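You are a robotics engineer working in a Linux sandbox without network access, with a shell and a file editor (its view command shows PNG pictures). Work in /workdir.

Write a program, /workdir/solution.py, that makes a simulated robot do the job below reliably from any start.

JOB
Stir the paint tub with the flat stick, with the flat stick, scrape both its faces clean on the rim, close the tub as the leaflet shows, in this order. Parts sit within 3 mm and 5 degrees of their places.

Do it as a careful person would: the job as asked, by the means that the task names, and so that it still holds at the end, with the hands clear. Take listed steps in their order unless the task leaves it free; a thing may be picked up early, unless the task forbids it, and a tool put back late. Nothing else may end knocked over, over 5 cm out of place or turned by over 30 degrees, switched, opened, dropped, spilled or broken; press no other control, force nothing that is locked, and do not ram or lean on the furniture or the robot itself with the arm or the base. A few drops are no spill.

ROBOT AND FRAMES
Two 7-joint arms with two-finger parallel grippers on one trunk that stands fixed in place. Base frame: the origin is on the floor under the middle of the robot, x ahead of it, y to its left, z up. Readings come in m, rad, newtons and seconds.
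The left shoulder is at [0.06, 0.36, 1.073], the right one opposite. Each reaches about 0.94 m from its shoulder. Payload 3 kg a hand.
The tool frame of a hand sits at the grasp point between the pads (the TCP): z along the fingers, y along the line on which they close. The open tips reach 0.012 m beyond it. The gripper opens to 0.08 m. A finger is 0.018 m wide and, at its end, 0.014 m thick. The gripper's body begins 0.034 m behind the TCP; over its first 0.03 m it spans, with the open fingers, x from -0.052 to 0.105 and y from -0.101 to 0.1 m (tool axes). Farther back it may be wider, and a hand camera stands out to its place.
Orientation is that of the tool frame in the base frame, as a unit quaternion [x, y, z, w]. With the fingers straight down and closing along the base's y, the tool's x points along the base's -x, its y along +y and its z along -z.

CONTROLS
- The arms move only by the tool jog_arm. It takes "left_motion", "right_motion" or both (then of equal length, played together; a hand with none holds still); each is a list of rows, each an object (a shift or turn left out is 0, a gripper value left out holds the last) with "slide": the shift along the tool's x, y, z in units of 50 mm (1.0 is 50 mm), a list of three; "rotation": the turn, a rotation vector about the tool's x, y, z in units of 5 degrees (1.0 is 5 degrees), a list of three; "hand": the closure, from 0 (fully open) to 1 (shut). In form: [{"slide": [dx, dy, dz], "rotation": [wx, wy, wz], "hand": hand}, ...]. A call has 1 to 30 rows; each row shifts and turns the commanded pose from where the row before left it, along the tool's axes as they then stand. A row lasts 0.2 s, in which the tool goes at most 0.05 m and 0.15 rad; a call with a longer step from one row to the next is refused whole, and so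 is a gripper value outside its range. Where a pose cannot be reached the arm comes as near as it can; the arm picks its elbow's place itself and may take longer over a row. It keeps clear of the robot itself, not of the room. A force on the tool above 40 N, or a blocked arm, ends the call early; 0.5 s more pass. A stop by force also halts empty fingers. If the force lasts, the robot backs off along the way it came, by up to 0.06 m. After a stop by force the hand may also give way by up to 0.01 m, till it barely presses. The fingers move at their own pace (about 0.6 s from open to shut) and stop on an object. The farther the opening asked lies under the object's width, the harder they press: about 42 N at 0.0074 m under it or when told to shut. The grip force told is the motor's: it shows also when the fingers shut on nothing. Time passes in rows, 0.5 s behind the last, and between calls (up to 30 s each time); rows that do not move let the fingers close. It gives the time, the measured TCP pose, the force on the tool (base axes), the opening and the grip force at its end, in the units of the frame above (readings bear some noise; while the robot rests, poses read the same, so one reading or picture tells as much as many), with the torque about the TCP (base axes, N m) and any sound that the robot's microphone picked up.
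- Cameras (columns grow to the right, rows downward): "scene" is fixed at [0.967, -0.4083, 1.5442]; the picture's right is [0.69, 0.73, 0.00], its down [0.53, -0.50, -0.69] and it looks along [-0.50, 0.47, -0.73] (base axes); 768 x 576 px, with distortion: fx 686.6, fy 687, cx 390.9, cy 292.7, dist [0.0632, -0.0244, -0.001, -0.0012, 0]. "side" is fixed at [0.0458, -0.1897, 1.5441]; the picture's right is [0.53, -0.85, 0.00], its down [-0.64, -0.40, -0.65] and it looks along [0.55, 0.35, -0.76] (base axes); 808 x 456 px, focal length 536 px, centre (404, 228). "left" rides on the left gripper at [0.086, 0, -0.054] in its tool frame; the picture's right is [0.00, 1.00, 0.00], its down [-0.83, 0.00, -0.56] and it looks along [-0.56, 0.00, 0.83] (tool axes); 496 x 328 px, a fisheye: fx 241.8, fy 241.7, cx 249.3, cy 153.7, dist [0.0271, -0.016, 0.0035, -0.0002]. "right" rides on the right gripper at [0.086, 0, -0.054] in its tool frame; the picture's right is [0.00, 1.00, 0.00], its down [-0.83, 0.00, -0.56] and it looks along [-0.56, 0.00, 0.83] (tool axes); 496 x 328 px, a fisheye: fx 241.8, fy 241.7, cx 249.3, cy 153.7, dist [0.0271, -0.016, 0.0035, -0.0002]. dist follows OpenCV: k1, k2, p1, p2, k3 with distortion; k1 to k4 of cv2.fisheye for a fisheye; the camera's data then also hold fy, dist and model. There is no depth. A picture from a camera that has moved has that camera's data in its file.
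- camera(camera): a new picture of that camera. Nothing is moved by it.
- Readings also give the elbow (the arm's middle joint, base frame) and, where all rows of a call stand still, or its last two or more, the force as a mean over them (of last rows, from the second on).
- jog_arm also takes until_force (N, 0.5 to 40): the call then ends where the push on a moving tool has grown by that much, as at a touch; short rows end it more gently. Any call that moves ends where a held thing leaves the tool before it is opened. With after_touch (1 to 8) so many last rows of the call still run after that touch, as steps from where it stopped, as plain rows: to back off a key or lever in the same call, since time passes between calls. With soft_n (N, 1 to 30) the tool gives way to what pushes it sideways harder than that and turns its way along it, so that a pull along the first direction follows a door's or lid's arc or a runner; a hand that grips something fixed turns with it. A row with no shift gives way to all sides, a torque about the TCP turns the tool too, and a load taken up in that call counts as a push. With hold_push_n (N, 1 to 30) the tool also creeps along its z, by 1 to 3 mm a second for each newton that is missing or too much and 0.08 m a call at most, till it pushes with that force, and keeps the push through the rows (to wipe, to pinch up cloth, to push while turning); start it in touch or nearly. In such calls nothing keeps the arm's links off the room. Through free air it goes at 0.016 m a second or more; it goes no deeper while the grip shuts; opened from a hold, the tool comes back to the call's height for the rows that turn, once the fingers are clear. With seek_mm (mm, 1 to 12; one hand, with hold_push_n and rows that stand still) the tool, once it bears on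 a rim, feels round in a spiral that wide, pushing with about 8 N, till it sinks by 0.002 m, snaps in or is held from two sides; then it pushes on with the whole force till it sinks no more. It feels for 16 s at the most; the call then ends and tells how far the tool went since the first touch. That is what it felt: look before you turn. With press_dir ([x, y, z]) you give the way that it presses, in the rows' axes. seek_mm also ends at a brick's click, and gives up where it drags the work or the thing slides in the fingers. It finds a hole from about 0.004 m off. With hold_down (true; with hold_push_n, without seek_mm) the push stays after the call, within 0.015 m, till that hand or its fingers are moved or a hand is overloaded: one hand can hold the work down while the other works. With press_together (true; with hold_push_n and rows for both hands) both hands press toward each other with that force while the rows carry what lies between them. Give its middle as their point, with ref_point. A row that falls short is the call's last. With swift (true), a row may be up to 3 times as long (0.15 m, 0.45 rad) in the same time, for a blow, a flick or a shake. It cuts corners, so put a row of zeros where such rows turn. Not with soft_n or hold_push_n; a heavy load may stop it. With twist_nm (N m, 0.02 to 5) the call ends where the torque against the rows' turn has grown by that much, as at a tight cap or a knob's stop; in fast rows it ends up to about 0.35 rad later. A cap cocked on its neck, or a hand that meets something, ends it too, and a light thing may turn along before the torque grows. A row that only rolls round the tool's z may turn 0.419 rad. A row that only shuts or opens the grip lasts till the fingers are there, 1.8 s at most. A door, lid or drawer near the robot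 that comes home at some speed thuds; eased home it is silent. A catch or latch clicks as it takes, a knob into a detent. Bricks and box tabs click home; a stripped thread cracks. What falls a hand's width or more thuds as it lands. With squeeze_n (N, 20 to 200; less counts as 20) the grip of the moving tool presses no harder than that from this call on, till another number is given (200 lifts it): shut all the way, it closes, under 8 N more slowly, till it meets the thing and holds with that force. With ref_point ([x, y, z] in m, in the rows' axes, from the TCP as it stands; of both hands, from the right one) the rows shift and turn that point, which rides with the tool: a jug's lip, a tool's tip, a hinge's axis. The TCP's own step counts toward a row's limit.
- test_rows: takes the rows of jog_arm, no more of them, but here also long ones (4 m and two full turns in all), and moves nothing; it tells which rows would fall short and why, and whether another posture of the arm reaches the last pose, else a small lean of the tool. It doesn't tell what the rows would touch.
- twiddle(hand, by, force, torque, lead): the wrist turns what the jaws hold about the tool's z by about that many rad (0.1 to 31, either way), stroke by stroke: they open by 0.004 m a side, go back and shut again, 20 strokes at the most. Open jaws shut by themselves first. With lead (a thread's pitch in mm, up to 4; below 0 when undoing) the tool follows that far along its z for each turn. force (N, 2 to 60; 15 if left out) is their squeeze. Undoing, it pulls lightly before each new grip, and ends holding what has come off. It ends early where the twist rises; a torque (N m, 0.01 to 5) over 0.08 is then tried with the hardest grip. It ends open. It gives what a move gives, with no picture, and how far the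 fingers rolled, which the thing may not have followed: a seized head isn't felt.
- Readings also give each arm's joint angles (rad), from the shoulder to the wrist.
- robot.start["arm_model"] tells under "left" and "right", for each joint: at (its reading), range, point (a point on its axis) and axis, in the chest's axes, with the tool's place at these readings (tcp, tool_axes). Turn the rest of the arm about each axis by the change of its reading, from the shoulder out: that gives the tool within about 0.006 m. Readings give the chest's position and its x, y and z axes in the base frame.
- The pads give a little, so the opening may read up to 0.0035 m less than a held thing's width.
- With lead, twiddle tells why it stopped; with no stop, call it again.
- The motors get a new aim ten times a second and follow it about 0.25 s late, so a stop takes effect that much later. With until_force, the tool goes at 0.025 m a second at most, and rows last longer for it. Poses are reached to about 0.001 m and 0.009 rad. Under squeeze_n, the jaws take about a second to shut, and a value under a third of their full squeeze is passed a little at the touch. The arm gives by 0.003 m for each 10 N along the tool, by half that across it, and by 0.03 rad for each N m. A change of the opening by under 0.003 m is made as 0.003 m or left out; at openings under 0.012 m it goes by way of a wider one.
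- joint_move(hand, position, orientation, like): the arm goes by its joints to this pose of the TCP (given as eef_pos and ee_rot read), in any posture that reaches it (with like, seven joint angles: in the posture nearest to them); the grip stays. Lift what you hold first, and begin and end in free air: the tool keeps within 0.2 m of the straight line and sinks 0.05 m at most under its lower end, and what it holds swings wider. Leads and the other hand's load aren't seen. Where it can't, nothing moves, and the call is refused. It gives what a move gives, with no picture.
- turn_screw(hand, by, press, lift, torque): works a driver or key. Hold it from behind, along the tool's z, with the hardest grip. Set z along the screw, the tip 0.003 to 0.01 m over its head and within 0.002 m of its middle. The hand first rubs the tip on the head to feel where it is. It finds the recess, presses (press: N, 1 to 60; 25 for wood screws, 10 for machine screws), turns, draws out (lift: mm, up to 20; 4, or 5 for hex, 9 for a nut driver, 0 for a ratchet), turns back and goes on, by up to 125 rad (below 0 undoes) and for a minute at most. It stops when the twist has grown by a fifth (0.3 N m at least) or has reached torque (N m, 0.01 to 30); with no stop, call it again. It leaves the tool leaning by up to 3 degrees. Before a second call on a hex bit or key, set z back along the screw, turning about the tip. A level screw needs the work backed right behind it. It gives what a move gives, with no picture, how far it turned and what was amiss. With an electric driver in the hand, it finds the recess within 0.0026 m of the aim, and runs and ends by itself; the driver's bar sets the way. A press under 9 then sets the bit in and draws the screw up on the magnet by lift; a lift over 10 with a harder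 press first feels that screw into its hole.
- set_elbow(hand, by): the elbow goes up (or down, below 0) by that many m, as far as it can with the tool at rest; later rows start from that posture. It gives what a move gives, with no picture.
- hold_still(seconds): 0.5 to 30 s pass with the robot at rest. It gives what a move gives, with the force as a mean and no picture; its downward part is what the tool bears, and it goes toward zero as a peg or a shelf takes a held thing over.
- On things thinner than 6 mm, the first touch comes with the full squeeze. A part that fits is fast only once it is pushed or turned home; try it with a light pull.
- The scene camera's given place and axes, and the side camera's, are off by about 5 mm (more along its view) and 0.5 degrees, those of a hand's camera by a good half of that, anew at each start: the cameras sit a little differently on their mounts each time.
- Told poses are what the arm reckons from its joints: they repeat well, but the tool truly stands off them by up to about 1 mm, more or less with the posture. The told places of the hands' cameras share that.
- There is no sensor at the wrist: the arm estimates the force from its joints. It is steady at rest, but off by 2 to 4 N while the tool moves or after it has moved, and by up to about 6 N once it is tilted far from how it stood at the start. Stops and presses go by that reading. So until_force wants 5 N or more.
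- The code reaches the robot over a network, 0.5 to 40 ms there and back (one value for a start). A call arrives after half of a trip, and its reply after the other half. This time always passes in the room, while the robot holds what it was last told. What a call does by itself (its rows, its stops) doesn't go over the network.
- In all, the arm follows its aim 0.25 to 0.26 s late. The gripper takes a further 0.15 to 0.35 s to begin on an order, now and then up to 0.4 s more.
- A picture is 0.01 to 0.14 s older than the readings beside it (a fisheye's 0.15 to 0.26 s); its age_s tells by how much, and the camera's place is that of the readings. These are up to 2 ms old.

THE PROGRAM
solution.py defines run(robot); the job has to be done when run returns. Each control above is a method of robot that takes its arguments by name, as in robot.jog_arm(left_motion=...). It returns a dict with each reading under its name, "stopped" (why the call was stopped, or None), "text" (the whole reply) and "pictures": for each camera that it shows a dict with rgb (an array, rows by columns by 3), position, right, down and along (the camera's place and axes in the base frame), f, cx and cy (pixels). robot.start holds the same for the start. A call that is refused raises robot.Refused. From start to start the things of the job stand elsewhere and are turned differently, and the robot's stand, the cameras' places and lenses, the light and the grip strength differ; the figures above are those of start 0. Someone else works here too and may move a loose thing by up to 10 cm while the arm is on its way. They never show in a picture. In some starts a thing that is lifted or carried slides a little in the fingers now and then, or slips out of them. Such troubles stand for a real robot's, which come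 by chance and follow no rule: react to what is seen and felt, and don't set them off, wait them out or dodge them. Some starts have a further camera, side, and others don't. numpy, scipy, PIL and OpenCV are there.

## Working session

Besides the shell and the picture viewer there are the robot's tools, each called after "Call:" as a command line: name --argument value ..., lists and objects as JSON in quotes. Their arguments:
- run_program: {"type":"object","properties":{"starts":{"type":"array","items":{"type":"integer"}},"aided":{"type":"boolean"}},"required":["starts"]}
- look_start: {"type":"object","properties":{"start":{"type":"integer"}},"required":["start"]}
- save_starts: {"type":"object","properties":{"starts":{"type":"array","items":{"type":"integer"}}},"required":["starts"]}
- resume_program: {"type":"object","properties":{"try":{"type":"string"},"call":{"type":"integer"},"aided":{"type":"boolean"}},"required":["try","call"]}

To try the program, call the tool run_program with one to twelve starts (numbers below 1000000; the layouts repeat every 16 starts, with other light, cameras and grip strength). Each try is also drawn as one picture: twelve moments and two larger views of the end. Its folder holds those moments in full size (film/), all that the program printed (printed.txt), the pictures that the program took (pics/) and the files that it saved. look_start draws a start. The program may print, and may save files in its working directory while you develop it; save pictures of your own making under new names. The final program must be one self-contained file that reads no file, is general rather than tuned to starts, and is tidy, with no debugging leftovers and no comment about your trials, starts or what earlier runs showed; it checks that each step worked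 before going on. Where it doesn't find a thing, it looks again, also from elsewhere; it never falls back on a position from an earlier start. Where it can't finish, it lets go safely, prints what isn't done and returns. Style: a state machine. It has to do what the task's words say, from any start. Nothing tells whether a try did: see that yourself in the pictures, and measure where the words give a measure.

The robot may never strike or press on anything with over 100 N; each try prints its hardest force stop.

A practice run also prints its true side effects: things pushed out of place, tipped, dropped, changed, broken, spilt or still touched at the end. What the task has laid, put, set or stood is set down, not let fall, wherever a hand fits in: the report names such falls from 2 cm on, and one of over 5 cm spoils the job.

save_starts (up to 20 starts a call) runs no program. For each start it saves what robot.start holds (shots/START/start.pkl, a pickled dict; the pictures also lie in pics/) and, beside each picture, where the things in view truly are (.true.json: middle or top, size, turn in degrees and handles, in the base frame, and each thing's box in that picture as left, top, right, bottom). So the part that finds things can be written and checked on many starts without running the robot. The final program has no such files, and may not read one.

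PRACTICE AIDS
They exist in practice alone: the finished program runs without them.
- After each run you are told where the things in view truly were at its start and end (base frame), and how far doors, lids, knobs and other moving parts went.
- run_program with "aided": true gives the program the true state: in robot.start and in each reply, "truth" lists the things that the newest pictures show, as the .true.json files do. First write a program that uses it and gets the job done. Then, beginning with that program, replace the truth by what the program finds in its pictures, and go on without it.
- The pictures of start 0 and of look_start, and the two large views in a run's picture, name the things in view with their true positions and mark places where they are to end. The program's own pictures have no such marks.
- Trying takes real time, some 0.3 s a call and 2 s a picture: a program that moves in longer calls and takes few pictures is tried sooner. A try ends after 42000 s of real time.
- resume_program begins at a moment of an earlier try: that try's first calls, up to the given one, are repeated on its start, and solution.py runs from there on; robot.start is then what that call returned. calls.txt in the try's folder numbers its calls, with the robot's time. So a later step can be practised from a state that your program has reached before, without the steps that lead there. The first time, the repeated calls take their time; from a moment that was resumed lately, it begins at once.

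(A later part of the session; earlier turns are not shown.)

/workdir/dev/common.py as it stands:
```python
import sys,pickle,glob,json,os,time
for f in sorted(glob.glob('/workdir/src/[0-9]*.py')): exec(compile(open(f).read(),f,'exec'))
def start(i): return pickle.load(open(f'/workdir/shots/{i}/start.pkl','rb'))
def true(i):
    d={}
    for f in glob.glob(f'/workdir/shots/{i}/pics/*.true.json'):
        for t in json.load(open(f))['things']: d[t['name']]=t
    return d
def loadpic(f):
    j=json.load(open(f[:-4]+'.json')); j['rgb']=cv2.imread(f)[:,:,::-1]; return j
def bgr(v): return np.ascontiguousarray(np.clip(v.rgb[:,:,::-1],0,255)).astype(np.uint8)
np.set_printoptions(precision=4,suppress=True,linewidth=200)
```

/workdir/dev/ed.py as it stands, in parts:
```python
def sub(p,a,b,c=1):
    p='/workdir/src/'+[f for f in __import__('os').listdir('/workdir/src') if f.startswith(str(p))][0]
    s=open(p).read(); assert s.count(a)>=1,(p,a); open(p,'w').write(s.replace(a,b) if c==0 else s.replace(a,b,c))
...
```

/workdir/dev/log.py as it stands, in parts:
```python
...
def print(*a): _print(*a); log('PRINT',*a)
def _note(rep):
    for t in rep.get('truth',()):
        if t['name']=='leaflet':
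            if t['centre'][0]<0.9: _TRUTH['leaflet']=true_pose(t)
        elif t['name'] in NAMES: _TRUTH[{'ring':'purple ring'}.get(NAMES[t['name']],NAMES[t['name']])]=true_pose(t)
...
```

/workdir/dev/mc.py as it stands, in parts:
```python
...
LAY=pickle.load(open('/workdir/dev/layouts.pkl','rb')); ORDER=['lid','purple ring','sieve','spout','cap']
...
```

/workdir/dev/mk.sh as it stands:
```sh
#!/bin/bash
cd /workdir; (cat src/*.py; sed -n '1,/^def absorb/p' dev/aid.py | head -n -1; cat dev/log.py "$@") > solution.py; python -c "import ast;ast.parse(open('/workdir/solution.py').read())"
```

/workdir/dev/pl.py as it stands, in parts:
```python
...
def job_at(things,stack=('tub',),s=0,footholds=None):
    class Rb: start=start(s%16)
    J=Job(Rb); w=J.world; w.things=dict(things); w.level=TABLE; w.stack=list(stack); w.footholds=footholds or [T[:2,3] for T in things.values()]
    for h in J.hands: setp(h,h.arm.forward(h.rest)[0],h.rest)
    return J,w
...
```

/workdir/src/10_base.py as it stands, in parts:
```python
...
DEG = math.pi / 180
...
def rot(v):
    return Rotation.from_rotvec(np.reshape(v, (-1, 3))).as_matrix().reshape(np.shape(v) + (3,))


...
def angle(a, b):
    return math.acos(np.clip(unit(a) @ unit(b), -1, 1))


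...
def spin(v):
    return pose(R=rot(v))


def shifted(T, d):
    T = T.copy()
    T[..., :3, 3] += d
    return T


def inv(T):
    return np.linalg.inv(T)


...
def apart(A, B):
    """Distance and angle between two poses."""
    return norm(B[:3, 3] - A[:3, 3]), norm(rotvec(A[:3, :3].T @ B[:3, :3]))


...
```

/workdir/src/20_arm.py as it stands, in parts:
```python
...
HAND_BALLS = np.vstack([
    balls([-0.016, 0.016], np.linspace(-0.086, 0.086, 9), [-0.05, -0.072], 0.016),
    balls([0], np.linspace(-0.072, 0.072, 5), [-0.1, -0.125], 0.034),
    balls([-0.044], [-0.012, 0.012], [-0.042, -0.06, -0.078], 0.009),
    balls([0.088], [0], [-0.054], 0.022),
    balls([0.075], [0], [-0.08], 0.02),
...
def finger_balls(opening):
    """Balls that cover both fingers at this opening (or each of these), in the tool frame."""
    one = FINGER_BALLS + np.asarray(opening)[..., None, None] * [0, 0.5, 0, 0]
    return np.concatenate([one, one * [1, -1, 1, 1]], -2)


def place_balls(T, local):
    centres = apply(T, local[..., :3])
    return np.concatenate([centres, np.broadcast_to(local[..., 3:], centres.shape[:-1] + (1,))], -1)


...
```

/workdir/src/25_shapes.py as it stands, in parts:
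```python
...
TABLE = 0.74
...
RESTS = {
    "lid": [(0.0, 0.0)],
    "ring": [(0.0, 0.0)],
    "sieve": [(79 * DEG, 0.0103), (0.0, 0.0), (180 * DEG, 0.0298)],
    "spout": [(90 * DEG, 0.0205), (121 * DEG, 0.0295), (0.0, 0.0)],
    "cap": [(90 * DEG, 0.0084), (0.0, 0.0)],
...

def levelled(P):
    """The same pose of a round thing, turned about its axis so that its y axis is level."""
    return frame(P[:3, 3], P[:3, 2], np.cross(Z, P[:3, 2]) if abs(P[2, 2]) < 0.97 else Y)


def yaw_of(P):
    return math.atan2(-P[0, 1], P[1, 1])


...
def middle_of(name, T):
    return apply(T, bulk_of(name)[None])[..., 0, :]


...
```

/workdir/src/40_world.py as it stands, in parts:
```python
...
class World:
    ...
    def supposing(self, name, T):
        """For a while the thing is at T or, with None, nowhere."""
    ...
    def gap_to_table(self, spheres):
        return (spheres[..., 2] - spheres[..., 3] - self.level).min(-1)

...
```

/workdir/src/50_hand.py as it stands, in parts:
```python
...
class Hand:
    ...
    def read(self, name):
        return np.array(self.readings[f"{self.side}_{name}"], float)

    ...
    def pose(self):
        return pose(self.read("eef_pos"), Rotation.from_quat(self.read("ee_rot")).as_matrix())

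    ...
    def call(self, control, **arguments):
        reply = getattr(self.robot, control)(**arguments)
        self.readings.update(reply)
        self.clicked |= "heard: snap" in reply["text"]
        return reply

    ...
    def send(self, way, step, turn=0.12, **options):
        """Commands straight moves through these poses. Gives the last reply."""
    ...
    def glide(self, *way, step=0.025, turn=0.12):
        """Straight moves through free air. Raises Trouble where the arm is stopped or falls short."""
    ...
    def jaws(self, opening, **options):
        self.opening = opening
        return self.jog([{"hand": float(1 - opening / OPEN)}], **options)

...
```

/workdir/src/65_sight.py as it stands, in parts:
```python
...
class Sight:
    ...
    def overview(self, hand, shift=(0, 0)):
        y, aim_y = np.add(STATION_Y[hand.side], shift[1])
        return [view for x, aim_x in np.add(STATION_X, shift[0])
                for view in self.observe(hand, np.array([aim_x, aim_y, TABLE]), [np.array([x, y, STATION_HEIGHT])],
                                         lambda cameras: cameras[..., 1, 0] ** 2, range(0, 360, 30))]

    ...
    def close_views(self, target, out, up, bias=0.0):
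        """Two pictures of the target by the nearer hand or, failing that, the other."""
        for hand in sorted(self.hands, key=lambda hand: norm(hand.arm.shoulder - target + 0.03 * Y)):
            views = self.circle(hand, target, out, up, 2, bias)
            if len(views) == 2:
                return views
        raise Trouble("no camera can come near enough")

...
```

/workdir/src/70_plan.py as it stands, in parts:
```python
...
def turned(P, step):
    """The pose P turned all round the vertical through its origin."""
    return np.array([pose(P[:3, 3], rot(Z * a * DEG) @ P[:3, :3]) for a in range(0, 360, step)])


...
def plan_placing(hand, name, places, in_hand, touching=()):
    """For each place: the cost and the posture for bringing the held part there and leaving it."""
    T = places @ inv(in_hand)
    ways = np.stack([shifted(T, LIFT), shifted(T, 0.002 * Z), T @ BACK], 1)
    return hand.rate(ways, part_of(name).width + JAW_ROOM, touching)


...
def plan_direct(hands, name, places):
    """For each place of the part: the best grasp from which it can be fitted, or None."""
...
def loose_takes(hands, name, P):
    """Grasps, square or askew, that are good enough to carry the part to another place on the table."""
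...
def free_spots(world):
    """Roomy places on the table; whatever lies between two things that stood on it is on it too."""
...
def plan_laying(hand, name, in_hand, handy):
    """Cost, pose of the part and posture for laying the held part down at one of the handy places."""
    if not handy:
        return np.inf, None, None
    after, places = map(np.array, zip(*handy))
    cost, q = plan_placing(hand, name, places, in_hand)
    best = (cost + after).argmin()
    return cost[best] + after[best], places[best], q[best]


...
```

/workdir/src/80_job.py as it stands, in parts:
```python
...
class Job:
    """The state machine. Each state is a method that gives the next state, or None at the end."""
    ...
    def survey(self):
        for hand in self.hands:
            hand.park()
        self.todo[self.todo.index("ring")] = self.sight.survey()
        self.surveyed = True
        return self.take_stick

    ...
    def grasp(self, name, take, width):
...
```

```bash
cd /workdir && cat src/80_job.py; cat dev/log.py
```

```text
# ---------------------------------------------------------------- the job

STIR, SCRAPE, PUT_BACK = "stir the paint", "scrape the stick", "put the stick back"
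STIR_TURNS = 14
# The long strokes dip the stick's tip again, so short ones follow.
STROKES = [(face, length) for length in (LONG_STROKE, SHORT_STROKE, SHORT_STROKE) for face in (1, -1)]
TRIES_A_STEP = 8


class Job:
    """The state machine. Each state is a method that gives the next state, or None at the end."""

    def __init__(self, robot):
        self.world = World()
        readings = dict(robot.start)
        self.hands = [Hand(robot, side, self.world, readings) for side in ("left", "right")]
        self.hands[0].other, self.hands[1].other = self.hands[::-1]
        self.sight = Sight(self.world, self.hands)
        self.todo = [STIR, SCRAPE, PUT_BACK, *PARTS]
        self.surveyed = False
        self.hand = self.hands[0]
        self.strokes = []
        self.handy = self.taken_from = self.stick_in_glass = None
        self.missing = False
        self.tries = 0

    def run(self):
        state = self.survey
        while state:
            try:
                state = state()
            except Trouble as trouble:
                print(f"Trying again: {trouble}.")
                self.tries += 1
                self.missing |= isinstance(trouble, Missing)
                state = self.recover if self.tries < TRIES_A_STEP else self.give_up

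    def done(self):
        self.todo.pop(0)
        self.tries = 0
        return self.decide

    def fitted(self):
        name = self.todo[0]
        self.world.things[name] = seat_of(self.world, name)
        self.world.stack.append(name)
        return self.done()

    # -- states: choosing

    def survey(self):
        for hand in self.hands:
            hand.park()
        self.todo[self.todo.index("ring")] = self.sight.survey()
        self.surveyed = True
        return self.take_stick

    def decide(self):
        if not self.surveyed:
            return self.survey
        if not self.todo:
            return self.finish
        if not self.hand.load:
            return self.review
        if self.missing:
            return self.find_vessels
        if self.hand.load == "stick":
            return {STIR: self.stir, SCRAPE: self.scrape, PUT_BACK: self.put_stick_back}[self.todo[0]]
        return self.lay_part if self.handy else self.fit_part

    def review(self):
        lost = self.sight.review()
        self.missing = False
        if self.todo[0] == PUT_BACK and "stick" not in lost and self.stick_is_in_glass():
            self.done()
        return self.take_stick if self.todo[0] in (STIR, SCRAPE, PUT_BACK) else self.take_part

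    def find_vessels(self):
        aim, posture = self.hand.aim, self.hand.joints
        self.sight.review(VESSELS)
        self.missing = False
        self.hand.travel(aim, posture)
        return self.decide

    # -- states: the stick

    def take_stick(self):
        self.sight.inspect_stick()
        S = self.world.things["stick"]
        with self.world.supposing("stick", None):
            take = plan_stick(self.world, self.hands, S)
        self.grasp("stick", take, 0.002)
        S = self.hand.held
        self.stick_in_glass = self.stick_in_glass or (S, self.world.things["glass"][:3, 3])
        self.strokes = list(STROKES)
        self.carry(*out_of_vessel(self.world, S)[1:], step=0.012)
        return self.decide

    def stir(self):
        self.show_stick()
        if self.grip_height() > min(STICK_GRIP + 0.011 + 0.004 * self.tries, STICK_LAST_GRIP):
            return self.grip_anew
        yaw = self.swing_stick(stick_work(self.world, 0))
        self.sight.find_again(self.hand, "tub")
        middle, circle = over_tub(self.world, yaw, STIR_CLEARANCE), stir_circle(self.world, yaw, 14)
        if self.hand.feel(middle @ inv(self.hand.in_hand), 8, 0.005):
            raise Missing("the stick met something on its way into the paint")
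        self.carry(*circle * STIR_TURNS, middle, step=0.03)
        self.carry(over_tub(self.world, yaw), step=0.012)
        if pale_share(self.world, self.hand.look()) > 0.02:
            raise Trouble("the paint is not even yet")
        return self.done()

    def scrape(self):
        if not self.strokes:
            return self.check_stick
        face, length = self.strokes[0]
        self.show_stick()
        if self.grip_height() > STICK_LAST_GRIP:
            return self.grip_anew
        yaw = self.swing_stick(stick_work(self.world, face))
        self.sight.find_again(self.hand, "tub")
        inside, near, against, past, away = stroke(self.world, yaw, face, length)
        self.carry(inside, step=0.012)
        if self.hand.feel(near @ inv(self.hand.in_hand), 10, 0.005):
            raise Missing("the stick met something on its way into the tub")
        self.carry(against, past, away, step=0.006)
        self.strokes.pop(0)
        self.carry(over_tub(self.world, yaw))
        return self.scrape

    def check_stick(self):
        if any(wet_share(self.show_stick((face,)), self.hand.held) > 0.2 for face in (1, -1)):
            self.strokes = list(STROKES)
            raise Trouble("the stick is not clean yet")
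        return self.done()

    def grip_anew(self):
        self.stand_stick_in_glass()
        self.tries += 1
        return self.decide

    def put_stick_back(self):
        self.stand_stick_in_glass()
        return self.review

    # -- states: the parts

    def take_part(self):
        name = self.todo[0]
        self.sight.inspect_part(name)
        P = self.world.things[name]
        with self.world.supposing(name, None):
            take, self.handy = plan_take(self.world, self.hands, name, P)
        self.grasp(name, take, part_of(name).width)
        self.hand.glide(shifted(self.hand.pose, LIFT), step=0.015)
        return self.decide

    def lay_part(self):
        hand, name = self.hand, self.hand.load
        self.sight.check_part(hand)
        cost, place, posture = plan_laying(hand, name, hand.in_hand, self.handy)
        if not np.isfinite(cost):
            self.handy = None
            raise Trouble(f"no place to lay the {name} down")
        hand.travel(shifted(place @ inv(hand.in_hand), LIFT), posture)
        self.carry(shifted(place, 0.025 * Z), step=0.015)
        hand.feel(shifted(place @ inv(hand.in_hand), -0.002 * Z), 5, 0.002)
        self.release(hand.grip + JAW_ROOM)
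        self.handy = None
        self.tries += 1
        return self.decide if self.tries < TRIES_A_STEP else self.give_up

    def fit_part(self):
        hand, name = self.hand, self.hand.load
        self.sight.check_part(hand)
        cost, seat, posture = plan_fitting(hand, name, hand.in_hand)
        if np.isfinite(cost):
            hand.travel(shifted(seat @ inv(hand.in_hand), LIFT), posture)
            seat = self.line_up(seat)
            hand.clicked = False
            if self.lower(seat):
                if part_of(name).clicks:
                    self.press()
                self.release(hand.grip + JAW_ROOM)
                return self.check_fit
        if self.tries % 2 or not np.isfinite(cost):
            self.handy = [*handy_places(self.world, self.hands, name, self.taken_from), (5.0, self.taken_from)]
        raise Trouble(f"the {name} does not go in from this grasp")

    def check_fit(self):
        name = self.todo[0]
        if self.hand.clicked:
            return self.fitted()
        if not self.sight.sits(self.hand, name, seat_of(self.world, name)):
            raise Trouble(f"the {name} does not sit in its place")
        return self.push_home if part_of(name).clicks else self.fitted()

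    def push_home(self):
        hand, name = self.hand, self.todo[0]
        height, radius = PROFILES[name][-1]
        over = frame(seat_of(self.world, name)[:3, 3] + (height + FINGERTIP + 0.03) * Z, -Z)
        hand.jaws(radius if name in RIMS else 0)
        if not hand.go(turned(over, 30)):
            raise Trouble(f"the {hand.side} hand cannot get over the {name}")
        if not hand.feel(shifted(hand.aim, -0.038 * Z), 8, 0.003):
            raise Trouble(f"the {name} is not on the tub")
        self.press()
        hand.glide(hand.aim @ BACK, step=0.012)
        if not hand.clicked:
            raise Trouble(f"the {name} does not click home")
        return self.fitted()

    # -- states: trouble and the end

    def recover(self):
        hand = self.hand
        if hand.load and not hand.holds():
            hand.load = self.handy = None
        self.retreat()
        return self.decide

    def finish(self):
        for hand in self.hands:
            hand.park()
        print("The paint is stirred, the stick is scraped and the tub is closed.")

    def give_up(self):
        print("Not done:", ", ".join(f"fit the {step}" if kind_of(step) in PARTS else step for step in self.todo))
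        for move in (self.retreat, self.put_away, self.set_down, *(hand.park for hand in self.hands)):
            with contextlib.suppress(Trouble):
                move()

    # -- shared moves

    def carry(self, *places, step=0.025):
        """Moves the held thing through these poses."""
        self.hand.glide(*(np.array(places) @ inv(self.hand.in_hand)), step=step)

    def grasp(self, name, take, width):
        hand = self.hand = take.hand
        hand.other.park()
        hand.jaws(take.opening)
        hand.travel(self.world.things[name] @ take.grasp @ BACK, take.posture)
        for standoff in (pose([0, 0, -0.025]), pose()):
            self.sight.find_again(hand, name)
            G = self.world.things[name] @ take.grasp
            if hand.feel(G @ standoff, 8, 0.005) and apart(hand.pose, G)[0] > 0.003:
                raise Trouble(f"the {hand.side} hand met something on its way to the {name}")
        hand.settle(G)
        hand.jaws(0)
        if not 0.4 * width < hand.width < width + 0.012:
            hand.jaws(take.opening)
            raise Trouble(f"the {hand.side} hand did not get the {name}")
        hand.load, hand.grip, hand.opening, hand.in_hand = name, hand.width, hand.width, inv(take.grasp)
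        self.taken_from = self.world.things.pop(name)

    def release(self, opening):
        hand = self.hand
        self.world.things[hand.load] = self.hand.held
        hand.load = None
        hand.jaws(opening)
        hand.glide(hand.aim @ BACK, step=0.012)

    def retreat(self):
        """Gets the working hand clear of things, as far as the arm can, and the other hand out of its way."""
        hand = self.hand
        for each in self.hands:
            each.aim = each.pose
        if hand.load:
            clear = TABLE + (0.118 if hand.load == "stick" else 0.19)
            hand.send([shifted(hand.pose, max(clear - self.hand.held[2, 3], 0) * Z)], 0.012)
            hand.other.park()
        elif self.world.gap(place_balls(hand.pose, finger_balls(hand.width))) < 0.06:
            hand.jaws(min(max(hand.opening, hand.width + JAW_ROOM), OPEN))
            hand.send([hand.pose @ BACK], 0.012)
            hand.call("hold_still", seconds=3)

    def put_away(self):
        """Brings what the hand holds to the glass, or to a free spot on the table, turned as it is."""
        hand = self.hand
        if hand.load == "stick":
            self.stand_stick_in_glass()
        elif hand.load:
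            spots = np.array([[*spot, TABLE + 0.1] for spot in free_spots(self.world)]).reshape(-1, 3)
            hand.go(pose(spots, hand.pose[:3, :3]))

    def set_down(self):
        hand = self.hand
        if hand.load:
            hand.feel(shifted(hand.pose, (TABLE - hand.pose[2, 3]) * Z), 6, 0.005)
            self.release(hand.grip + JAW_ROOM)

    def grip_height(self):
        return inv(self.hand.in_hand)[2, 3]

    def stick_is_in_glass(self):
        S, G = self.world.things["stick"], self.world.things["glass"]
        return norm((S - G)[:2, 3]) < 0.025 and S[2, 2] > 0.9

    def swing_stick(self, work, turns=SWINGS):
        """Brings the stick, upright, to where the work begins, by the easiest of the turns. Gives its yaw."""
        now = self.hand.held
        cost, yaw = plan_swing(self.hand, self.hand.in_hand, [now], self.hand.joints, work, turns)
        if not np.isfinite(cost):
            raise Trouble("the stick cannot be worked from this grasp")
        self.carry(*swing(now, work(yaw)[0], (yaw_of(now), yaw)))
        return yaw

    def show_stick(self, faces=(1, -1)):
        """Turns the stick over the tub till the other hand sees one of these faces. Gives the picture."""
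        views = self.sight.watch_stick(self.hand, faces)
        for _ in range(3):
            if views:
                return views[0]
            now = self.hand.held
            toward = unit((self.hand.other.arm.shoulder - now[:3, 3]) * (X + Y))
            facing = np.max([face * heading(yaw_of(now) + SWINGS + math.pi / 2) @ toward for face in faces], 0)
            self.swing_stick(lambda yaw: [over_tub(self.world, yaw, 0.14)], SWINGS[(facing > 0.5) & (np.abs(SWINGS) > 0.5)])
            views = self.sight.watch_stick(self.hand, faces)
        raise Trouble("the other hand gets no view of the stick")

    def stand_stick_in_glass(self):
        hand, (S, glass) = self.hand, self.stick_in_glass

        def way_in():
            return out_of_vessel(self.world, shifted(S, self.world.things["glass"][:3, 3] - glass))[::-1]

        self.swing_stick(lambda yaw: way_in(), yaw_of(S) - yaw_of(hand.held) + np.array([-2, 0, 2]) * math.pi)
        self.sight.watch_stick(hand)
        self.sight.find_again(hand, "glass")
        way = way_in()
        self.carry(way[0], step=0.012)
        if hand.feel(way[1] @ inv(hand.in_hand), 7, 0.005):
            raise Missing("the stick met something on its way into the glass")
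        hand.feel(way[2] @ inv(hand.in_hand), 7, 0.005)
        self.release(STICK_OPENING)

    def line_up(self, seat):
        """Brings the held part to just over its seat, looking at both on the way. Gives the seat as found."""
        hand, part, seen = self.hand, part_of(self.hand.load), False
        for _ in range(4):
            seen |= self.sight.find_seat(hand, part.support)
            seat = pose(seat_of(self.world, hand.load)[:3, 3], seat[:3, :3])
            hover = shifted(seat, (part.entry + 0.006) * Z)
            error = apart(hand.held, hover)[0]
            self.carry(hover, step=0.012)
            hand.settle(hover @ inv(hand.in_hand))
            if error < 0.001:
                break
        if not seen:
            self.sight.miss("tub")
        return seat

    def lower(self, seat):
        """Lets the held part down, feeling for the way in where it comes to rest too high. Tells whether it went in."""
        hand, part = self.hand, part_of(self.hand.load)

        def height():
            return hand.held[2, 3] - seat[2, 3]

        if not hand.feel(shifted(hand.aim, -(height() + 0.007) * Z), 8, 0.003):
            raise Missing(f"the {part.support} is not under the {hand.load}")
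        if height() > 0.003 and not hand.clicked:
            hand.jog([{}] * 5, hold_push_n=8, seek_mm=4, press_dir=(hand.aim[:3, :3].T @ -Z).tolist())
            hand.aim = hand.pose
            hand.feel(shifted(hand.aim, -(height() + 0.003) * Z), 8, 0.003)
        return hand.clicked or height() < min(part.entry - 0.005, 0.01)

    def press(self):
        """Pushes straight down, harder and harder, till there is a click."""
        hand = self.hand
        unloaded = hand.read("force")[2]
        for _ in range(14):
            if hand.clicked or hand.read("force")[2] - unloaded > 32:
                break
            if hand.send([shifted(hand.aim, -0.002 * Z)], 0.001)["stopped"]:
                break
        hand.send([shifted(hand.pose, -0.001 * Z)], 0.004)


def run(robot):
    Job(robot).run()

import pickle as _pickle, traceback as _tb, time as _t, sys as _sys
REC=[]; _LOG=[]; _TRUTH={}; _JOB=[]; _print=print; _T0=_t.time()
def log(*a): _LOG.append(' '.join(map(str,a)))
def print(*a): _print(*a); log('PRINT',*a)
def _note(rep):
    for t in rep.get('truth',()):
        if t['name']=='leaflet':
            if t['centre'][0]<0.9: _TRUTH['leaflet']=true_pose(t)
        elif t['name'] in NAMES: _TRUTH[{'ring':'purple ring'}.get(NAMES[t['name']],NAMES[t['name']])]=true_pose(t)
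def _err(n,P):
    if n not in _TRUTH or P is None: return ''
    T=_TRUTH[n]; a=angle(P[:3,2],T[:3,2])/DEG
    return 'err %s %.1fdeg'%(np.round((middle_of(n,P)-middle_of(n,T))*1000,1),a)
def _wrap(name):
    f=getattr(Job,name)
    def g(self,*a,**k):
        _JOB[:]=[self]; log('>',name,self.todo[:1],'t',self.hand.readings['time_s'],'real %.0f'%(_t.time()-_T0)); return f(self,*a,**k)
    setattr(Job,name,g)
for _n in ('survey','review','take_stick','stir','scrape','check_stick','find_vessels','check_fit','push_home','grip_anew','put_stick_back','take_part','lay_part','fit_part','recover','finish','give_up'): _wrap(_n)
_grasp=Job.grasp
def _g(self,name,take,width):
    G=self.world.things[name]@take.grasp
    log('   take',take.hand.side,'cost %.2f'%take.cost,'lean',round(math.atan2(take.grasp[2,0],-take.grasp[2,2])/DEG),'skew',round(math.asin(min(1,abs(take.grasp[2,1])))/DEG),'roll',round(math.asin(G[2,1])/DEG),'staged' if self.handy else '')
    _grasp(self,name,take,width); log('   width',self.hand.width,'grip',self.hand.read('grasp_force'))
Job.grasp=_g
_call=Hand.call
def _c(self,control,**a):
    r=_call(self,control,**a)
    extra=[x for x in r['text'].split('\n') if x and not x.startswith(('left_','right_','time_s','chest','left joints','right joints'))]
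    if r['stopped'] or extra: log('      %s t %.1f'%(self.side[0],r['time_s']),self.pose[:3,3],'F',self.read('force'),'w',self.width,str(r['stopped'])[:50] if r['stopped'] else '',[e[:160] for e in extra if not (r['stopped'] and r['stopped'] in e)] or '')
    return r
Hand.call=_c
def _look(self):
    self.call("hold_still",seconds=0.5); rep=self.robot.camera(camera=self.side); _note(rep); pic=dict(rep['pictures'][self.side]); v=View(pic,self)
    f=_sys._getframe(1); chain=[]
    while f and len(chain)<12: chain.append(f.f_code.co_name); f=f.f_back
    tag=next((c for c in chain if c in('overview','inspect_stick','inspect_part','find_again','watch_stick','stir','sits','survey')),None) or ('find_seat' if 'find_seat' in chain else chain[0])
    pic['png']=cv2.imencode('.png',pic.pop('rgb')[:,:,::-1])[1].tobytes(); J=_JOB[0]; v.index=len(REC)
    REC.append(dict(tag=tag+' '+str(J.todo[0] if J.todo else ''),side=self.side,pic=pic,tool=self.pose,width=self.width,load=J.hand.load,in_hand=J.hand.in_hand,holder=J.hand.pose,truth=dict(_TRUTH),things=dict(self.world.things),errors={h.side:h.camera_error for h in J.hands},time=self.readings['time_s']))
    return v
Hand.look=_look
def _ix(views): return '#%d-%d'%(views[0].index,views[-1].index) if len(views)>1 else '#%d'%views[0].index if views else '#'
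_fit=fit
def fit(world,views,name,*a,**k):
    P,s=_fit(world,views,name,*a,**k); log('      fit',_ix(views),name,'%.2f'%s,np.round(P[:3,3],4),_err(name,P)); return P,s
_so=Sight.settle_on
def _s(self,views,name,T,*a,**k):
    P,s=_so(self,views,name,T,*a,**k); log('      settle',_ix(views),name,'%.2f'%s,'moved',np.round((middle_of(name,P)-middle_of(name,T))*1000,1),'%.1fdeg'%(angle(P[:3,2],T[:3,2])/DEG),_err(name,P)); return P,s
Sight.settle_on=_s
def _spy(name):
    f=globals()[name]
    def g(*a,**k):
        r=f(*a,**k); log('      '+name,'%.3f'%r); return r
    globals()[name]=g
for _n in ('pale_share','wet_share','hollowness'): _spy(_n)
_ws=Sight.watch_stick
def _w(self,hand,*a):
    r=_ws(self,hand,*a); G=inv(hand.in_hand); log('      stick grip',np.round(G[:3,3]*1000,1),'lean %.1f'%(math.atan2(G[2,0],-G[2,2])/DEG),'' if r else 'NO VIEW'); return r
Sight.watch_stick=_w
_cp=Sight.check_part
def _k(self,hand):
    T=hand.in_hand; v=_cp(self,hand); P=hand.pose@T; log('      held #%d was %.2f'%(v.index,match(self.world,[v],hand.load,P[None])[0]),_err(hand.load,P),'CHANGED %s %.0fdeg'%(np.round((hand.in_hand-T)[:3,3]*1000,1),apart(T,hand.in_hand)[1]/DEG) if hand.in_hand is not T else ''); return v
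Sight.check_part=_k
_run=run
def run(robot):
    try: _run(robot)
    except Exception: print(_tb.format_exc())
    finally:
        _pickle.dump(REC,open('rec.pkl','wb')); open('log.txt','w').write('\n'.join(_LOG)+'\n')
```

```bash
cd /workdir && nproc && cat dev/pl.py && cat dev/mc.py && cat dev/ed.py && cat dev/rp.py && cat dev/v.py && cat runs/031_start41/printed.txt | tail -20
```

```text
2
exec(open('/workdir/dev/rp.py').read())
def job_at(things,stack=('tub',),s=0,footholds=None):
    class Rb: start=start(s%16)
    J=Job(Rb); w=J.world; w.things=dict(things); w.level=TABLE; w.stack=list(stack); w.footholds=footholds or [T[:2,3] for T in things.values()]
    for h in J.hands: setp(h,h.arm.forward(h.rest)[0],h.rest)
    return J,w
def setp(h,T,q):
    h.readings[h.side+'_eef_pos']=T[:3,3]; h.readings[h.side+'_ee_rot']=Rotation.from_matrix(T[:3,:3]).as_quat(); h.readings[h.side+'_joint angles']=q
exec(open('/workdir/dev/pl.py').read())
LAY=pickle.load(open('/workdir/dev/layouts.pkl','rb')); ORDER=['lid','purple ring','sieve','spout','cap']
def case(s,n,k):
    J,w=job_at(LAY[s],['tub'],s); rg=np.random.default_rng([s,ORDER.index(n),k])
    for m in ORDER[:ORDER.index(n)]: w.things[m]=seat_of(w,m); w.stack.append(m)
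    P0=w.things.pop(n)
    while True:
        tilt,h=RESTS[kind_of(n)][int(n=='spout' and rg.random()<0.35)]
        P=pose([0,0,TABLE+h],rot(Z*rg.uniform(0,6.28))@rot(Y*tilt)); c=middle_of(n,P0)+rg.uniform(0.03,0.1)*heading(rg.uniform(0,6.28))
        P=shifted(P,(c-middle_of(n,P))*(X+Y))
        if w.gap_to_things(place_balls(P,cover(n)))>0.01: return J,w,P
if __name__=='__main__':
  for s in eval(sys.argv[1]):
    for n,c in zip(ORDER,(3,3,4,6,6)):
        for k in range(c):
            J,w,P=case(s,n,k); t0=time.time(); gap=w.gap_to_things(place_balls(P,cover(n)))
            try: t,h=plan_take(w,J.hands,n,P); out='%s %.1f %s'%(t.hand.side,t.cost,'staged' if h else 'direct')
            except Trouble: out='FAIL'
            print(s,n[-5:].strip(),k,np.round(middle_of(n,P)[:2],2),np.round(P[:3,2],1),'gap %.3f'%gap,out,'%.0fs'%(time.time()-t0),flush=True)
def sub(p,a,b,c=1):
    p='/workdir/src/'+[f for f in __import__('os').listdir('/workdir/src') if f.startswith(str(p))][0]
    s=open(p).read(); assert s.count(a)>=1,(p,a); open(p,'w').write(s.replace(a,b) if c==0 else s.replace(a,b,c))
def block(p,start,end,new):
    p='/workdir/src/'+[f for f in __import__('os').listdir('/workdir/src') if f.startswith(str(p))][0]
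    s=open(p).read(); i=s.index(start); j=s.index(end,i+len(start)) if end else len(s); open(p,'w').write(s[:i]+new+s[j:])
exec(open('/workdir/dev/rec.py').read())
def replay(start,run=None):
    R=load(start,run); nominal=None
    for k,r in enumerate(R):
        n=r['load']
        if n and n in r['things'] and r['tag'].startswith('find_again') and n!='stick': nominal=(n,inv(r['tool'])@r['things'][n])
        r['nominal']=nominal[1] if nominal and nominal[0]==n else r['in_hand']
        h=FH(r['side']); h.pose=r['tool']; h.width=r['width']; h.camera_error=r['errors'][r['side']]
        if n and norm(r['holder']-r['tool'])>0.01: h.other=type('O',(),dict(load=n,pose=r['holder'],width=0.002,held=r['holder']@r['nominal']))()
        elif n: h.load=n; h.in_hand=r['nominal']; h.held=r['tool']@r['nominal']
        r['v']=View(r['pic'],h); r['k']=k; r['h']=h
        r['w']=World(); r['w'].things={a:b for a,b in r['things'].items() if a!=n}; r['w'].level=TABLE
    return R
def e3(n,P,T): return '%s %.1f'%(np.round((middle_of(n,P)-middle_of(n,T))*1000,1),angle(P[:3,2],T[:3,2])/DEG)
exec(open('/workdir/dev/rp.py').read())
import sys
s,run=int(sys.argv[1]),int(sys.argv[2]); ks=eval(sys.argv[3]); size=float(sys.argv[4]) if len(sys.argv)>4 else None
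R=replay(s,run); ims=[]
for k in ks:
    r=R[k]; P=dict(r['things']); 
    if r['load']: P[r['load']]=r['holder']@r['in_hand']
    c=None
    if size: c=middle_of(r['load'],P[r['load']]) if r['load'] else middle_of(sys.argv[5],P.get(sys.argv[5],r['truth'][sys.argv[5]]))
    ims.append(draw(r['w'],r['v'],P if len(sys.argv)<7 else {},k=1,centre=c,size=size,out=330))
sheet(ims,[f'{k} {R[k]["tag"]}' for k in ks],3 if not size else 4)
Traceback (most recent call last):
  File "solution.py", line 2016, in run
    try: _run(robot)
         ~~~~^^^^^^^
  File "solution.py", line 1938, in run
    Job(robot).run()
    ~~~~~~~~~~~~~~^^
  File "solution.py", line 2023, in _cal
    self.sight.inspect_part('sieve'); RESTS['sieve']=keep; P=w.things['sieve']
    ~~~~~~~~~~~~~~~~~~~~~~~^^^^^^^^^
  File "solution.py", line 1243, in inspect_part
    raise Trouble(f"the {name} is not where it was")
<run_path>.Trouble: the sieve is not where it was
```

```bash
cd /workdir && for d in runs/031_*; do echo $d; tail -2 $d/printed.txt; done; tail -15 runs/031_start36/log.txt; cat dev/rec.py
```

```text
runs/031_start32
<run_path>.Trouble: no place to lay the sieve down

runs/031_start33
<run_path>.Trouble: no place to lay the sieve down

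runs/031_start34
<run_path>.Trouble: no place to lay the sieve down

runs/031_start36
<run_path>.Trouble: no place to lay the sieve down

runs/031_start38
<run_path>.Trouble: no place to lay the sieve down

runs/031_start41
<run_path>.Trouble: the sieve is not where it was

runs/031_start44
<run_path>.Trouble: no place to lay the sieve down

runs/031_start47
<run_path>.Trouble: no place to lay the sieve down

    try: _run(robot)
         ~~~~^^^^^^^
  File "solution.py", line 1938, in run
    Job(robot).run()
    ~~~~~~~~~~~~~~^^
  File "solution.py", line 2028, in _cal
    self.grasp('sieve',t,0.03); self.hand.glide(shifted(self.hand.pose,LIFT*2)); self.handy=handy; self.lay_part()
                                                                                                   ~~~~~~~~~~~~~^^
  File "solution.py", line 1967, in g
    _JOB[:]=[self]; log('>',name,self.todo[:1],'t',self.hand.readings['time_s'],'real %.0f'%(_t.time()-_T0)); return f(self,*a,**k)
                                                                                                                     ~^^^^^^^^^^^^^
  File "solution.py", line 1720, in lay_part
    raise Trouble(f"no place to lay the {name} down")
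<run_path>.Trouble: no place to lay the sieve down

exec(open('/workdir/dev/common.py').read())
def load(start,run=None):
    d=sorted(x for x in glob.glob(f'/workdir/runs/{"*" if run is None else "%03d"%run}_start{start}') if os.path.exists(x+'/rec.pkl'))[-1]; R=pickle.load(open(d+'/rec.pkl','rb'))
    for r in R: r['pic']['rgb']=cv2.imdecode(np.frombuffer(r['pic']['png'],np.uint8),1)[:,:,::-1]
    return R
def sheet(ims,labels,cols=4,scale=1.0,out='/workdir/my/m.png'):
    ims=[cv2.resize(np.ascontiguousarray(i),None,fx=scale,fy=scale,interpolation=cv2.INTER_CUBIC if scale>1 else cv2.INTER_AREA) for i in ims]
    h=max(i.shape[0] for i in ims); w=max(i.shape[1] for i in ims); rows=(len(ims)+cols-1)//cols
    M=np.zeros((rows*h,cols*w,3),np.uint8)
    for k,(im,l) in enumerate(zip(ims,labels)):
        cv2.putText(im,str(l),(4,14),0,0.45,(0,255,0),1); M[k//cols*h:k//cols*h+im.shape[0],k%cols*w:k%cols*w+im.shape[1]]=im
    cv2.imwrite(out,M)
def show(rs,cols=4,scale=1.0): sheet([r['pic']['rgb'][:,:,::-1].copy() for r in rs],[r['tag'] for r in rs],cols,scale)
def tagged(R,*tags): return [r for r in R if r['tag'].startswith(tags)]
class FH:
    def __init__(s,side): s.side=side; s.camera_error=pose(); s.load=None; s.other=s if 0 else type('O',(),dict(load=None))()
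def views_of(R):
    H={k:FH(k) for k in('left','right')}
    for r in R:
        h=H[r['side']]; h.pose=r['tool']; h.width=r['width']; r['v']=View(r['pic'],h)
    return H
def draw(w,v,poses,k=2,centre=None,size=None,out=400,mask=False):
    if centre is None: M=np.array([[1/k,0,-.5+.5/k],[0,1/k,-.5+.5/k]]); shape=(496*k,328*k)
    else:
        u=v.project(centre); s=size/norm(centre-v.eye)*242; M=np.array([[2*s/out,0,u[0]-s],[0,2*s/out,u[1]-s]]); shape=(out,out)
    im=cv2.warpAffine(bgr(v),M,shape,flags=cv2.INTER_CUBIC|cv2.WARP_INVERSE_MAP)
    if centre is not None: im=(255*(im/max(np.percentile(im,98),1)).clip(0,1)**0.8).astype(np.uint8)
    for n,T in poses.items():
        p,t,seen=(a[0] for a in outline(n,T[None],v.eye,size_of(n)/(10 if centre is not None else 6))); vis=w.in_sight(v,p,n)
        for q,a,b in zip((v.project(p)-M[:,2])/M[0,0],seen,vis):
            if a and np.abs(q).max()<5000: cv2.circle(im,(int(q[0]*16),int(q[1]*16)),16,(0,255,0) if b else (0,0,255),-1,cv2.LINE_AA,4)
    return im
def resting_give(name,T): return resting(name,0.01,0.3)
def calibrated(s,run=None):
    R=load(s,run); H=views_of(R); rs=tagged(R,'high','tub')[:12]; vs=[r['v'] for r in rs]
    w=World(); w.things=dict(rs[-1]['truth'])
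    P={k:v for k,v in w.things.items() if k not in('tub','leaflet')}
    for _ in range(2): P=refine(w,vs,P,{k:resting_give(k,v) for k,v in P.items()},cameras=list(H.values()))
    return R,H,w,vs
def hr_map(views,T,hs,rs,side,w=None,name=None):
    M=np.zeros((len(hs),len(rs))); N=M.copy()
    for v in views:
        e=apply(inv(T),v.eye[None])[0]; a0=math.atan2(e[1],e[0])
        a=a0+side
        out=heading(a); p=rs[None,:,None,None]*out+hs[:,None,None,None]*Z; t=np.broadcast_to(np.cross(Z,out),p.shape)
        p=p@T[:3,:3].T+T[:3,3]; t=t@T[:3,:3].T
        ac,al=v.pixel_steps(p,t); g=np.linalg.norm(v.sample(v.tone,p+0.6*ac)-v.sample(v.tone,p-0.6*ac),axis=-1); ok=v.shows(p)
        M+=(np.minimum(g,0.3)*ok).sum(-1); N+=ok.sum(-1)
    return M/np.maximum(N,1)
```

```bash
cd /workdir && cat > /tmp/t1.py <<'E'
exec(open('/workdir/dev/mc.py').read().split("if __name__")[0])
J,w=job_at(LAY[4],['tub'],4); P=w.things.pop('sieve'); keep=RESTS['sieve']
handy=[(0,Q) for x,y in free_spots(w) for Q in turned(pose([x,y,TABLE+keep[0][1]],rot(Y*keep[0][0])),30)]
T=loose_takes(J.hands,'sieve',P); print(len(T))
n=0
for t in T:
    if abs(t.grasp[2,0])>0.6 and abs(t.grasp[2,1])<0.01:
        places=np.array([q for _,q in handy]); G=places@t.grasp
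        f=place_balls(shifted(G,0.002*Z),finger_balls(0.044)); b=place_balls(G,HAND_BALLS)
        print(np.round(t.grasp[:3,2],2),np.round(t.grasp[:3,1],2),'toolz',G[0,2,2].round(2),'fing',w.gap_to_table(f).max().round(4),'body',w.gap_to_table(b).max().round(3),plan_laying(t.hand,'sieve',inv(t.grasp),handy)[0])
        n+=1
        if n>15: break
E
python /tmp/t1.py
```

```text
1773
[-0.11  0.63 -0.77] [0.98 0.17 0.  ] toolz -0.04 fing -0.0387 body -0.087 inf
[-0.11  0.63 -0.77] [0.98 0.17 0.  ] toolz -0.04 fing -0.038 body -0.087 inf
[-0.11  0.63 -0.77] [0.98 0.17 0.  ] toolz -0.04 fing -0.038 body -0.087 inf
[-0.22  0.6  -0.77] [0.94 0.34 0.  ] toolz 0.07 fing -0.0386 body -0.094 inf
[-0.11  0.63 -0.77] [0.98 0.17 0.  ] toolz -0.04 fing -0.0387 body -0.087 inf
[ 0.    0.64 -0.77] [ 1. -0.  0.] toolz -0.15 fing -0.036 body -0.08 inf
[ 0.    0.64 -0.77] [ 1. -0.  0.] toolz -0.15 fing -0.036 body -0.08 inf
[-0.11  0.63 -0.77] [0.98 0.17 0.  ] toolz -0.04 fing -0.0394 body -0.088 inf
[ 0.    0.64 -0.77] [ 1. -0.  0.] toolz -0.15 fing -0.0368 body -0.081 inf
[ 0.    0.64 -0.77] [ 1. -0.  0.] toolz -0.15 fing -0.0368 body -0.081 inf
[-0.22  0.6  -0.77] [0.94 0.34 0.  ] toolz 0.07 fing -0.0393 body -0.095 inf
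[-0.13  0.75 -0.64] [0.98 0.17 0.  ] toolz 0.01 fing -0.039 body -0.09 inf
[-0.32  0.56 -0.77] [0.87 0.5  0.  ] toolz 0.17 fing -0.0378 body -0.102 inf
[-0.26  0.72 -0.64] [0.94 0.34 0.  ] toolz 0.13 fing -0.0401 body -0.103 inf
[-0.11  0.63 -0.77] [0.98 0.17 0.  ] toolz -0.04 fing -0.0394 body -0.088 inf
[ 0.    0.64 -0.77] [ 1. -0.  0.] toolz -0.15 fing -0.0374 body -0.082 inf
```

```bash
cd /workdir && sed -n '1,/^def absorb/p' dev/aid.py; cat dev/parts.py; cat dev/common.py | head -40; cat dev/lg.sh dev/g.sh
```

```text
np.set_printoptions(precision=4,suppress=True,linewidth=200)
NAMES={'flat stick':'stick','paint tub':'tub','purple ring':'ring','sieve':'sieve','tub lid':'lid','spout':'spout','spout cap':'cap','yellow ring':'yellow ring','green ring':'green ring','drip glass':'glass'}
def true_pose(t):
    c=np.array(t['centre']); yaw=t['yaw']*DEG; tilt=t['tilt']*DEG
    if t['name']=='flat stick':
        u=-heading(yaw)*math.cos(tilt)+Z*math.sin(tilt)
        return frame(c-0.1*u,u,-heading(yaw))
    if t['name']=='leaflet':
        R=rot(Z*yaw); return pose(np.array([c[0],c[1],TABLE])-R[:,1]*0.0965,R)
    u=heading(yaw)*math.sin(tilt)+Z*math.cos(tilt)
    return levelled(frame(c-u*t['size'][2]/2,u))
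def absorb(world,rep):
_sv=Job.survey
def _sv2(self):
    _sv(self); self.todo=self.todo[3:]; return self.take_part
Job.survey=_sv2
import sys,pickle,glob,json,os,time
for f in sorted(glob.glob('/workdir/src/[0-9]*.py')): exec(compile(open(f).read(),f,'exec'))
def start(i): return pickle.load(open(f'/workdir/shots/{i}/start.pkl','rb'))
def true(i):
    d={}
    for f in glob.glob(f'/workdir/shots/{i}/pics/*.true.json'):
        for t in json.load(open(f))['things']: d[t['name']]=t
    return d
def loadpic(f):
    j=json.load(open(f[:-4]+'.json')); j['rgb']=cv2.imread(f)[:,:,::-1]; return j
def bgr(v): return np.ascontiguousarray(np.clip(v.rgb[:,:,::-1],0,255)).astype(np.uint8)
np.set_printoptions(precision=4,suppress=True,linewidth=200)
#!/bin/bash
# lg.sh run start from-pattern count
f=$(ls -d /workdir/runs/*$1_start$2 | tail -1)/log.txt
awk -v p="$3" 'index($0,p){on=1} on' $f | sed -E 's/ +/ /g; s/\[ /[/g; s/ \]/]/g; s/stopped in row ([0-9]+) \([a-z]+ hand\):/stop\1/; s/ real [0-9]+//; s/ 0\.0deg//g' | cut -c1-${5:-170} | head -${4:-60}
#!/bin/bash
# g.sh run start pattern before after
f=$(ls -d /workdir/runs/*$1_start$2 | tail -1)/log.txt
grep -F -B${4:-6} -A${5:-4} -- "$3" $f | sed -E 's/ +/ /g; s/\[ /[/g; s/ \]/]/g; s/stopped in row ([0-9]+) \([a-z]+ hand\):/stop\1/; s/ real [0-9]+//; s/ 0\.0deg//g' | cut -c1-160
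```

```bash
cd /workdir && cp -r src bak/src_ctx7 && python - <<'E'
exec(open('dev/ed.py').read())
sub(70,'''    after, places = map(np.array, zip(*handy))
    cost, q = plan_placing(hand, name, places, in_hand)
''','''    x, y, _ = inv(in_hand)[:3, 2]
    rolls = pose(), spin(-Z * math.atan2(y, x))  # The second brings the hand on top of a lying part.
    after, places = map(np.array, zip(*((cost, place @ roll) for cost, place in handy for roll in rolls)))
    cost, q = plan_placing(hand, name, places, in_hand)
''')
s=open('src/25_shapes.py').read()
i=s.index('def levelled'); j=s.index('def yaw_of')
lev=s[i:j]; open('src/25_shapes.py','w').write(s[:i]+s[j:])
a=open('dev/aid.py').read(); open('dev/aid.py','w').write(lev+a)
c=open('dev/common.py').read(); open('dev/common.py','w').write(c+lev)
E
cat > dev/tip.py <<'E'
def _cal(self):
    _JOB[:]=[self]; w=self.world
    self.survey(); self.todo=['sieve']
    for k in range(4):
        for _ in range(2):
            _note(self.hand.robot.camera(camera='scene')); P=w.things['sieve']=_TRUTH['sieve']
            self.sight.close_views(middle_of('sieve',P),0.1,0.12)
            if apart(P,_TRUTH['sieve'])[0]<0.003: break
        P=w.things['sieve']=_TRUTH['sieve']
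        print('SIEVE',k,np.round(P[:3,3],4),'tilt %.1f'%(angle(P[:3,2],Z)/DEG))
        if k and P[2,2]<0.9:
            for h in self.hands: self.sight.overview(h)
        if k==3: break
        with w.supposing('sieve',None):
            t=plan_direct(self.hands,'sieve',P[None])[0] or loose_takes(self.hands,'sieve',P)[0]
        self.sight.miss=lambda n: None
        self.grasp('sieve',t,0.03); self.hand.glide(shifted(self.hand.pose,0.065*Z),step=0.015)
        self.hand.load=None; self.hand.send([shifted(self.hand.aim,0.001*Z)],0.01); self.hand.jaws(0.036); self.hand.call('hold_still',seconds=2)
        w.things['sieve']=P
Job.run=_cal
E
dev/mk.sh dev/tip.py
```

```text
(no output)
```

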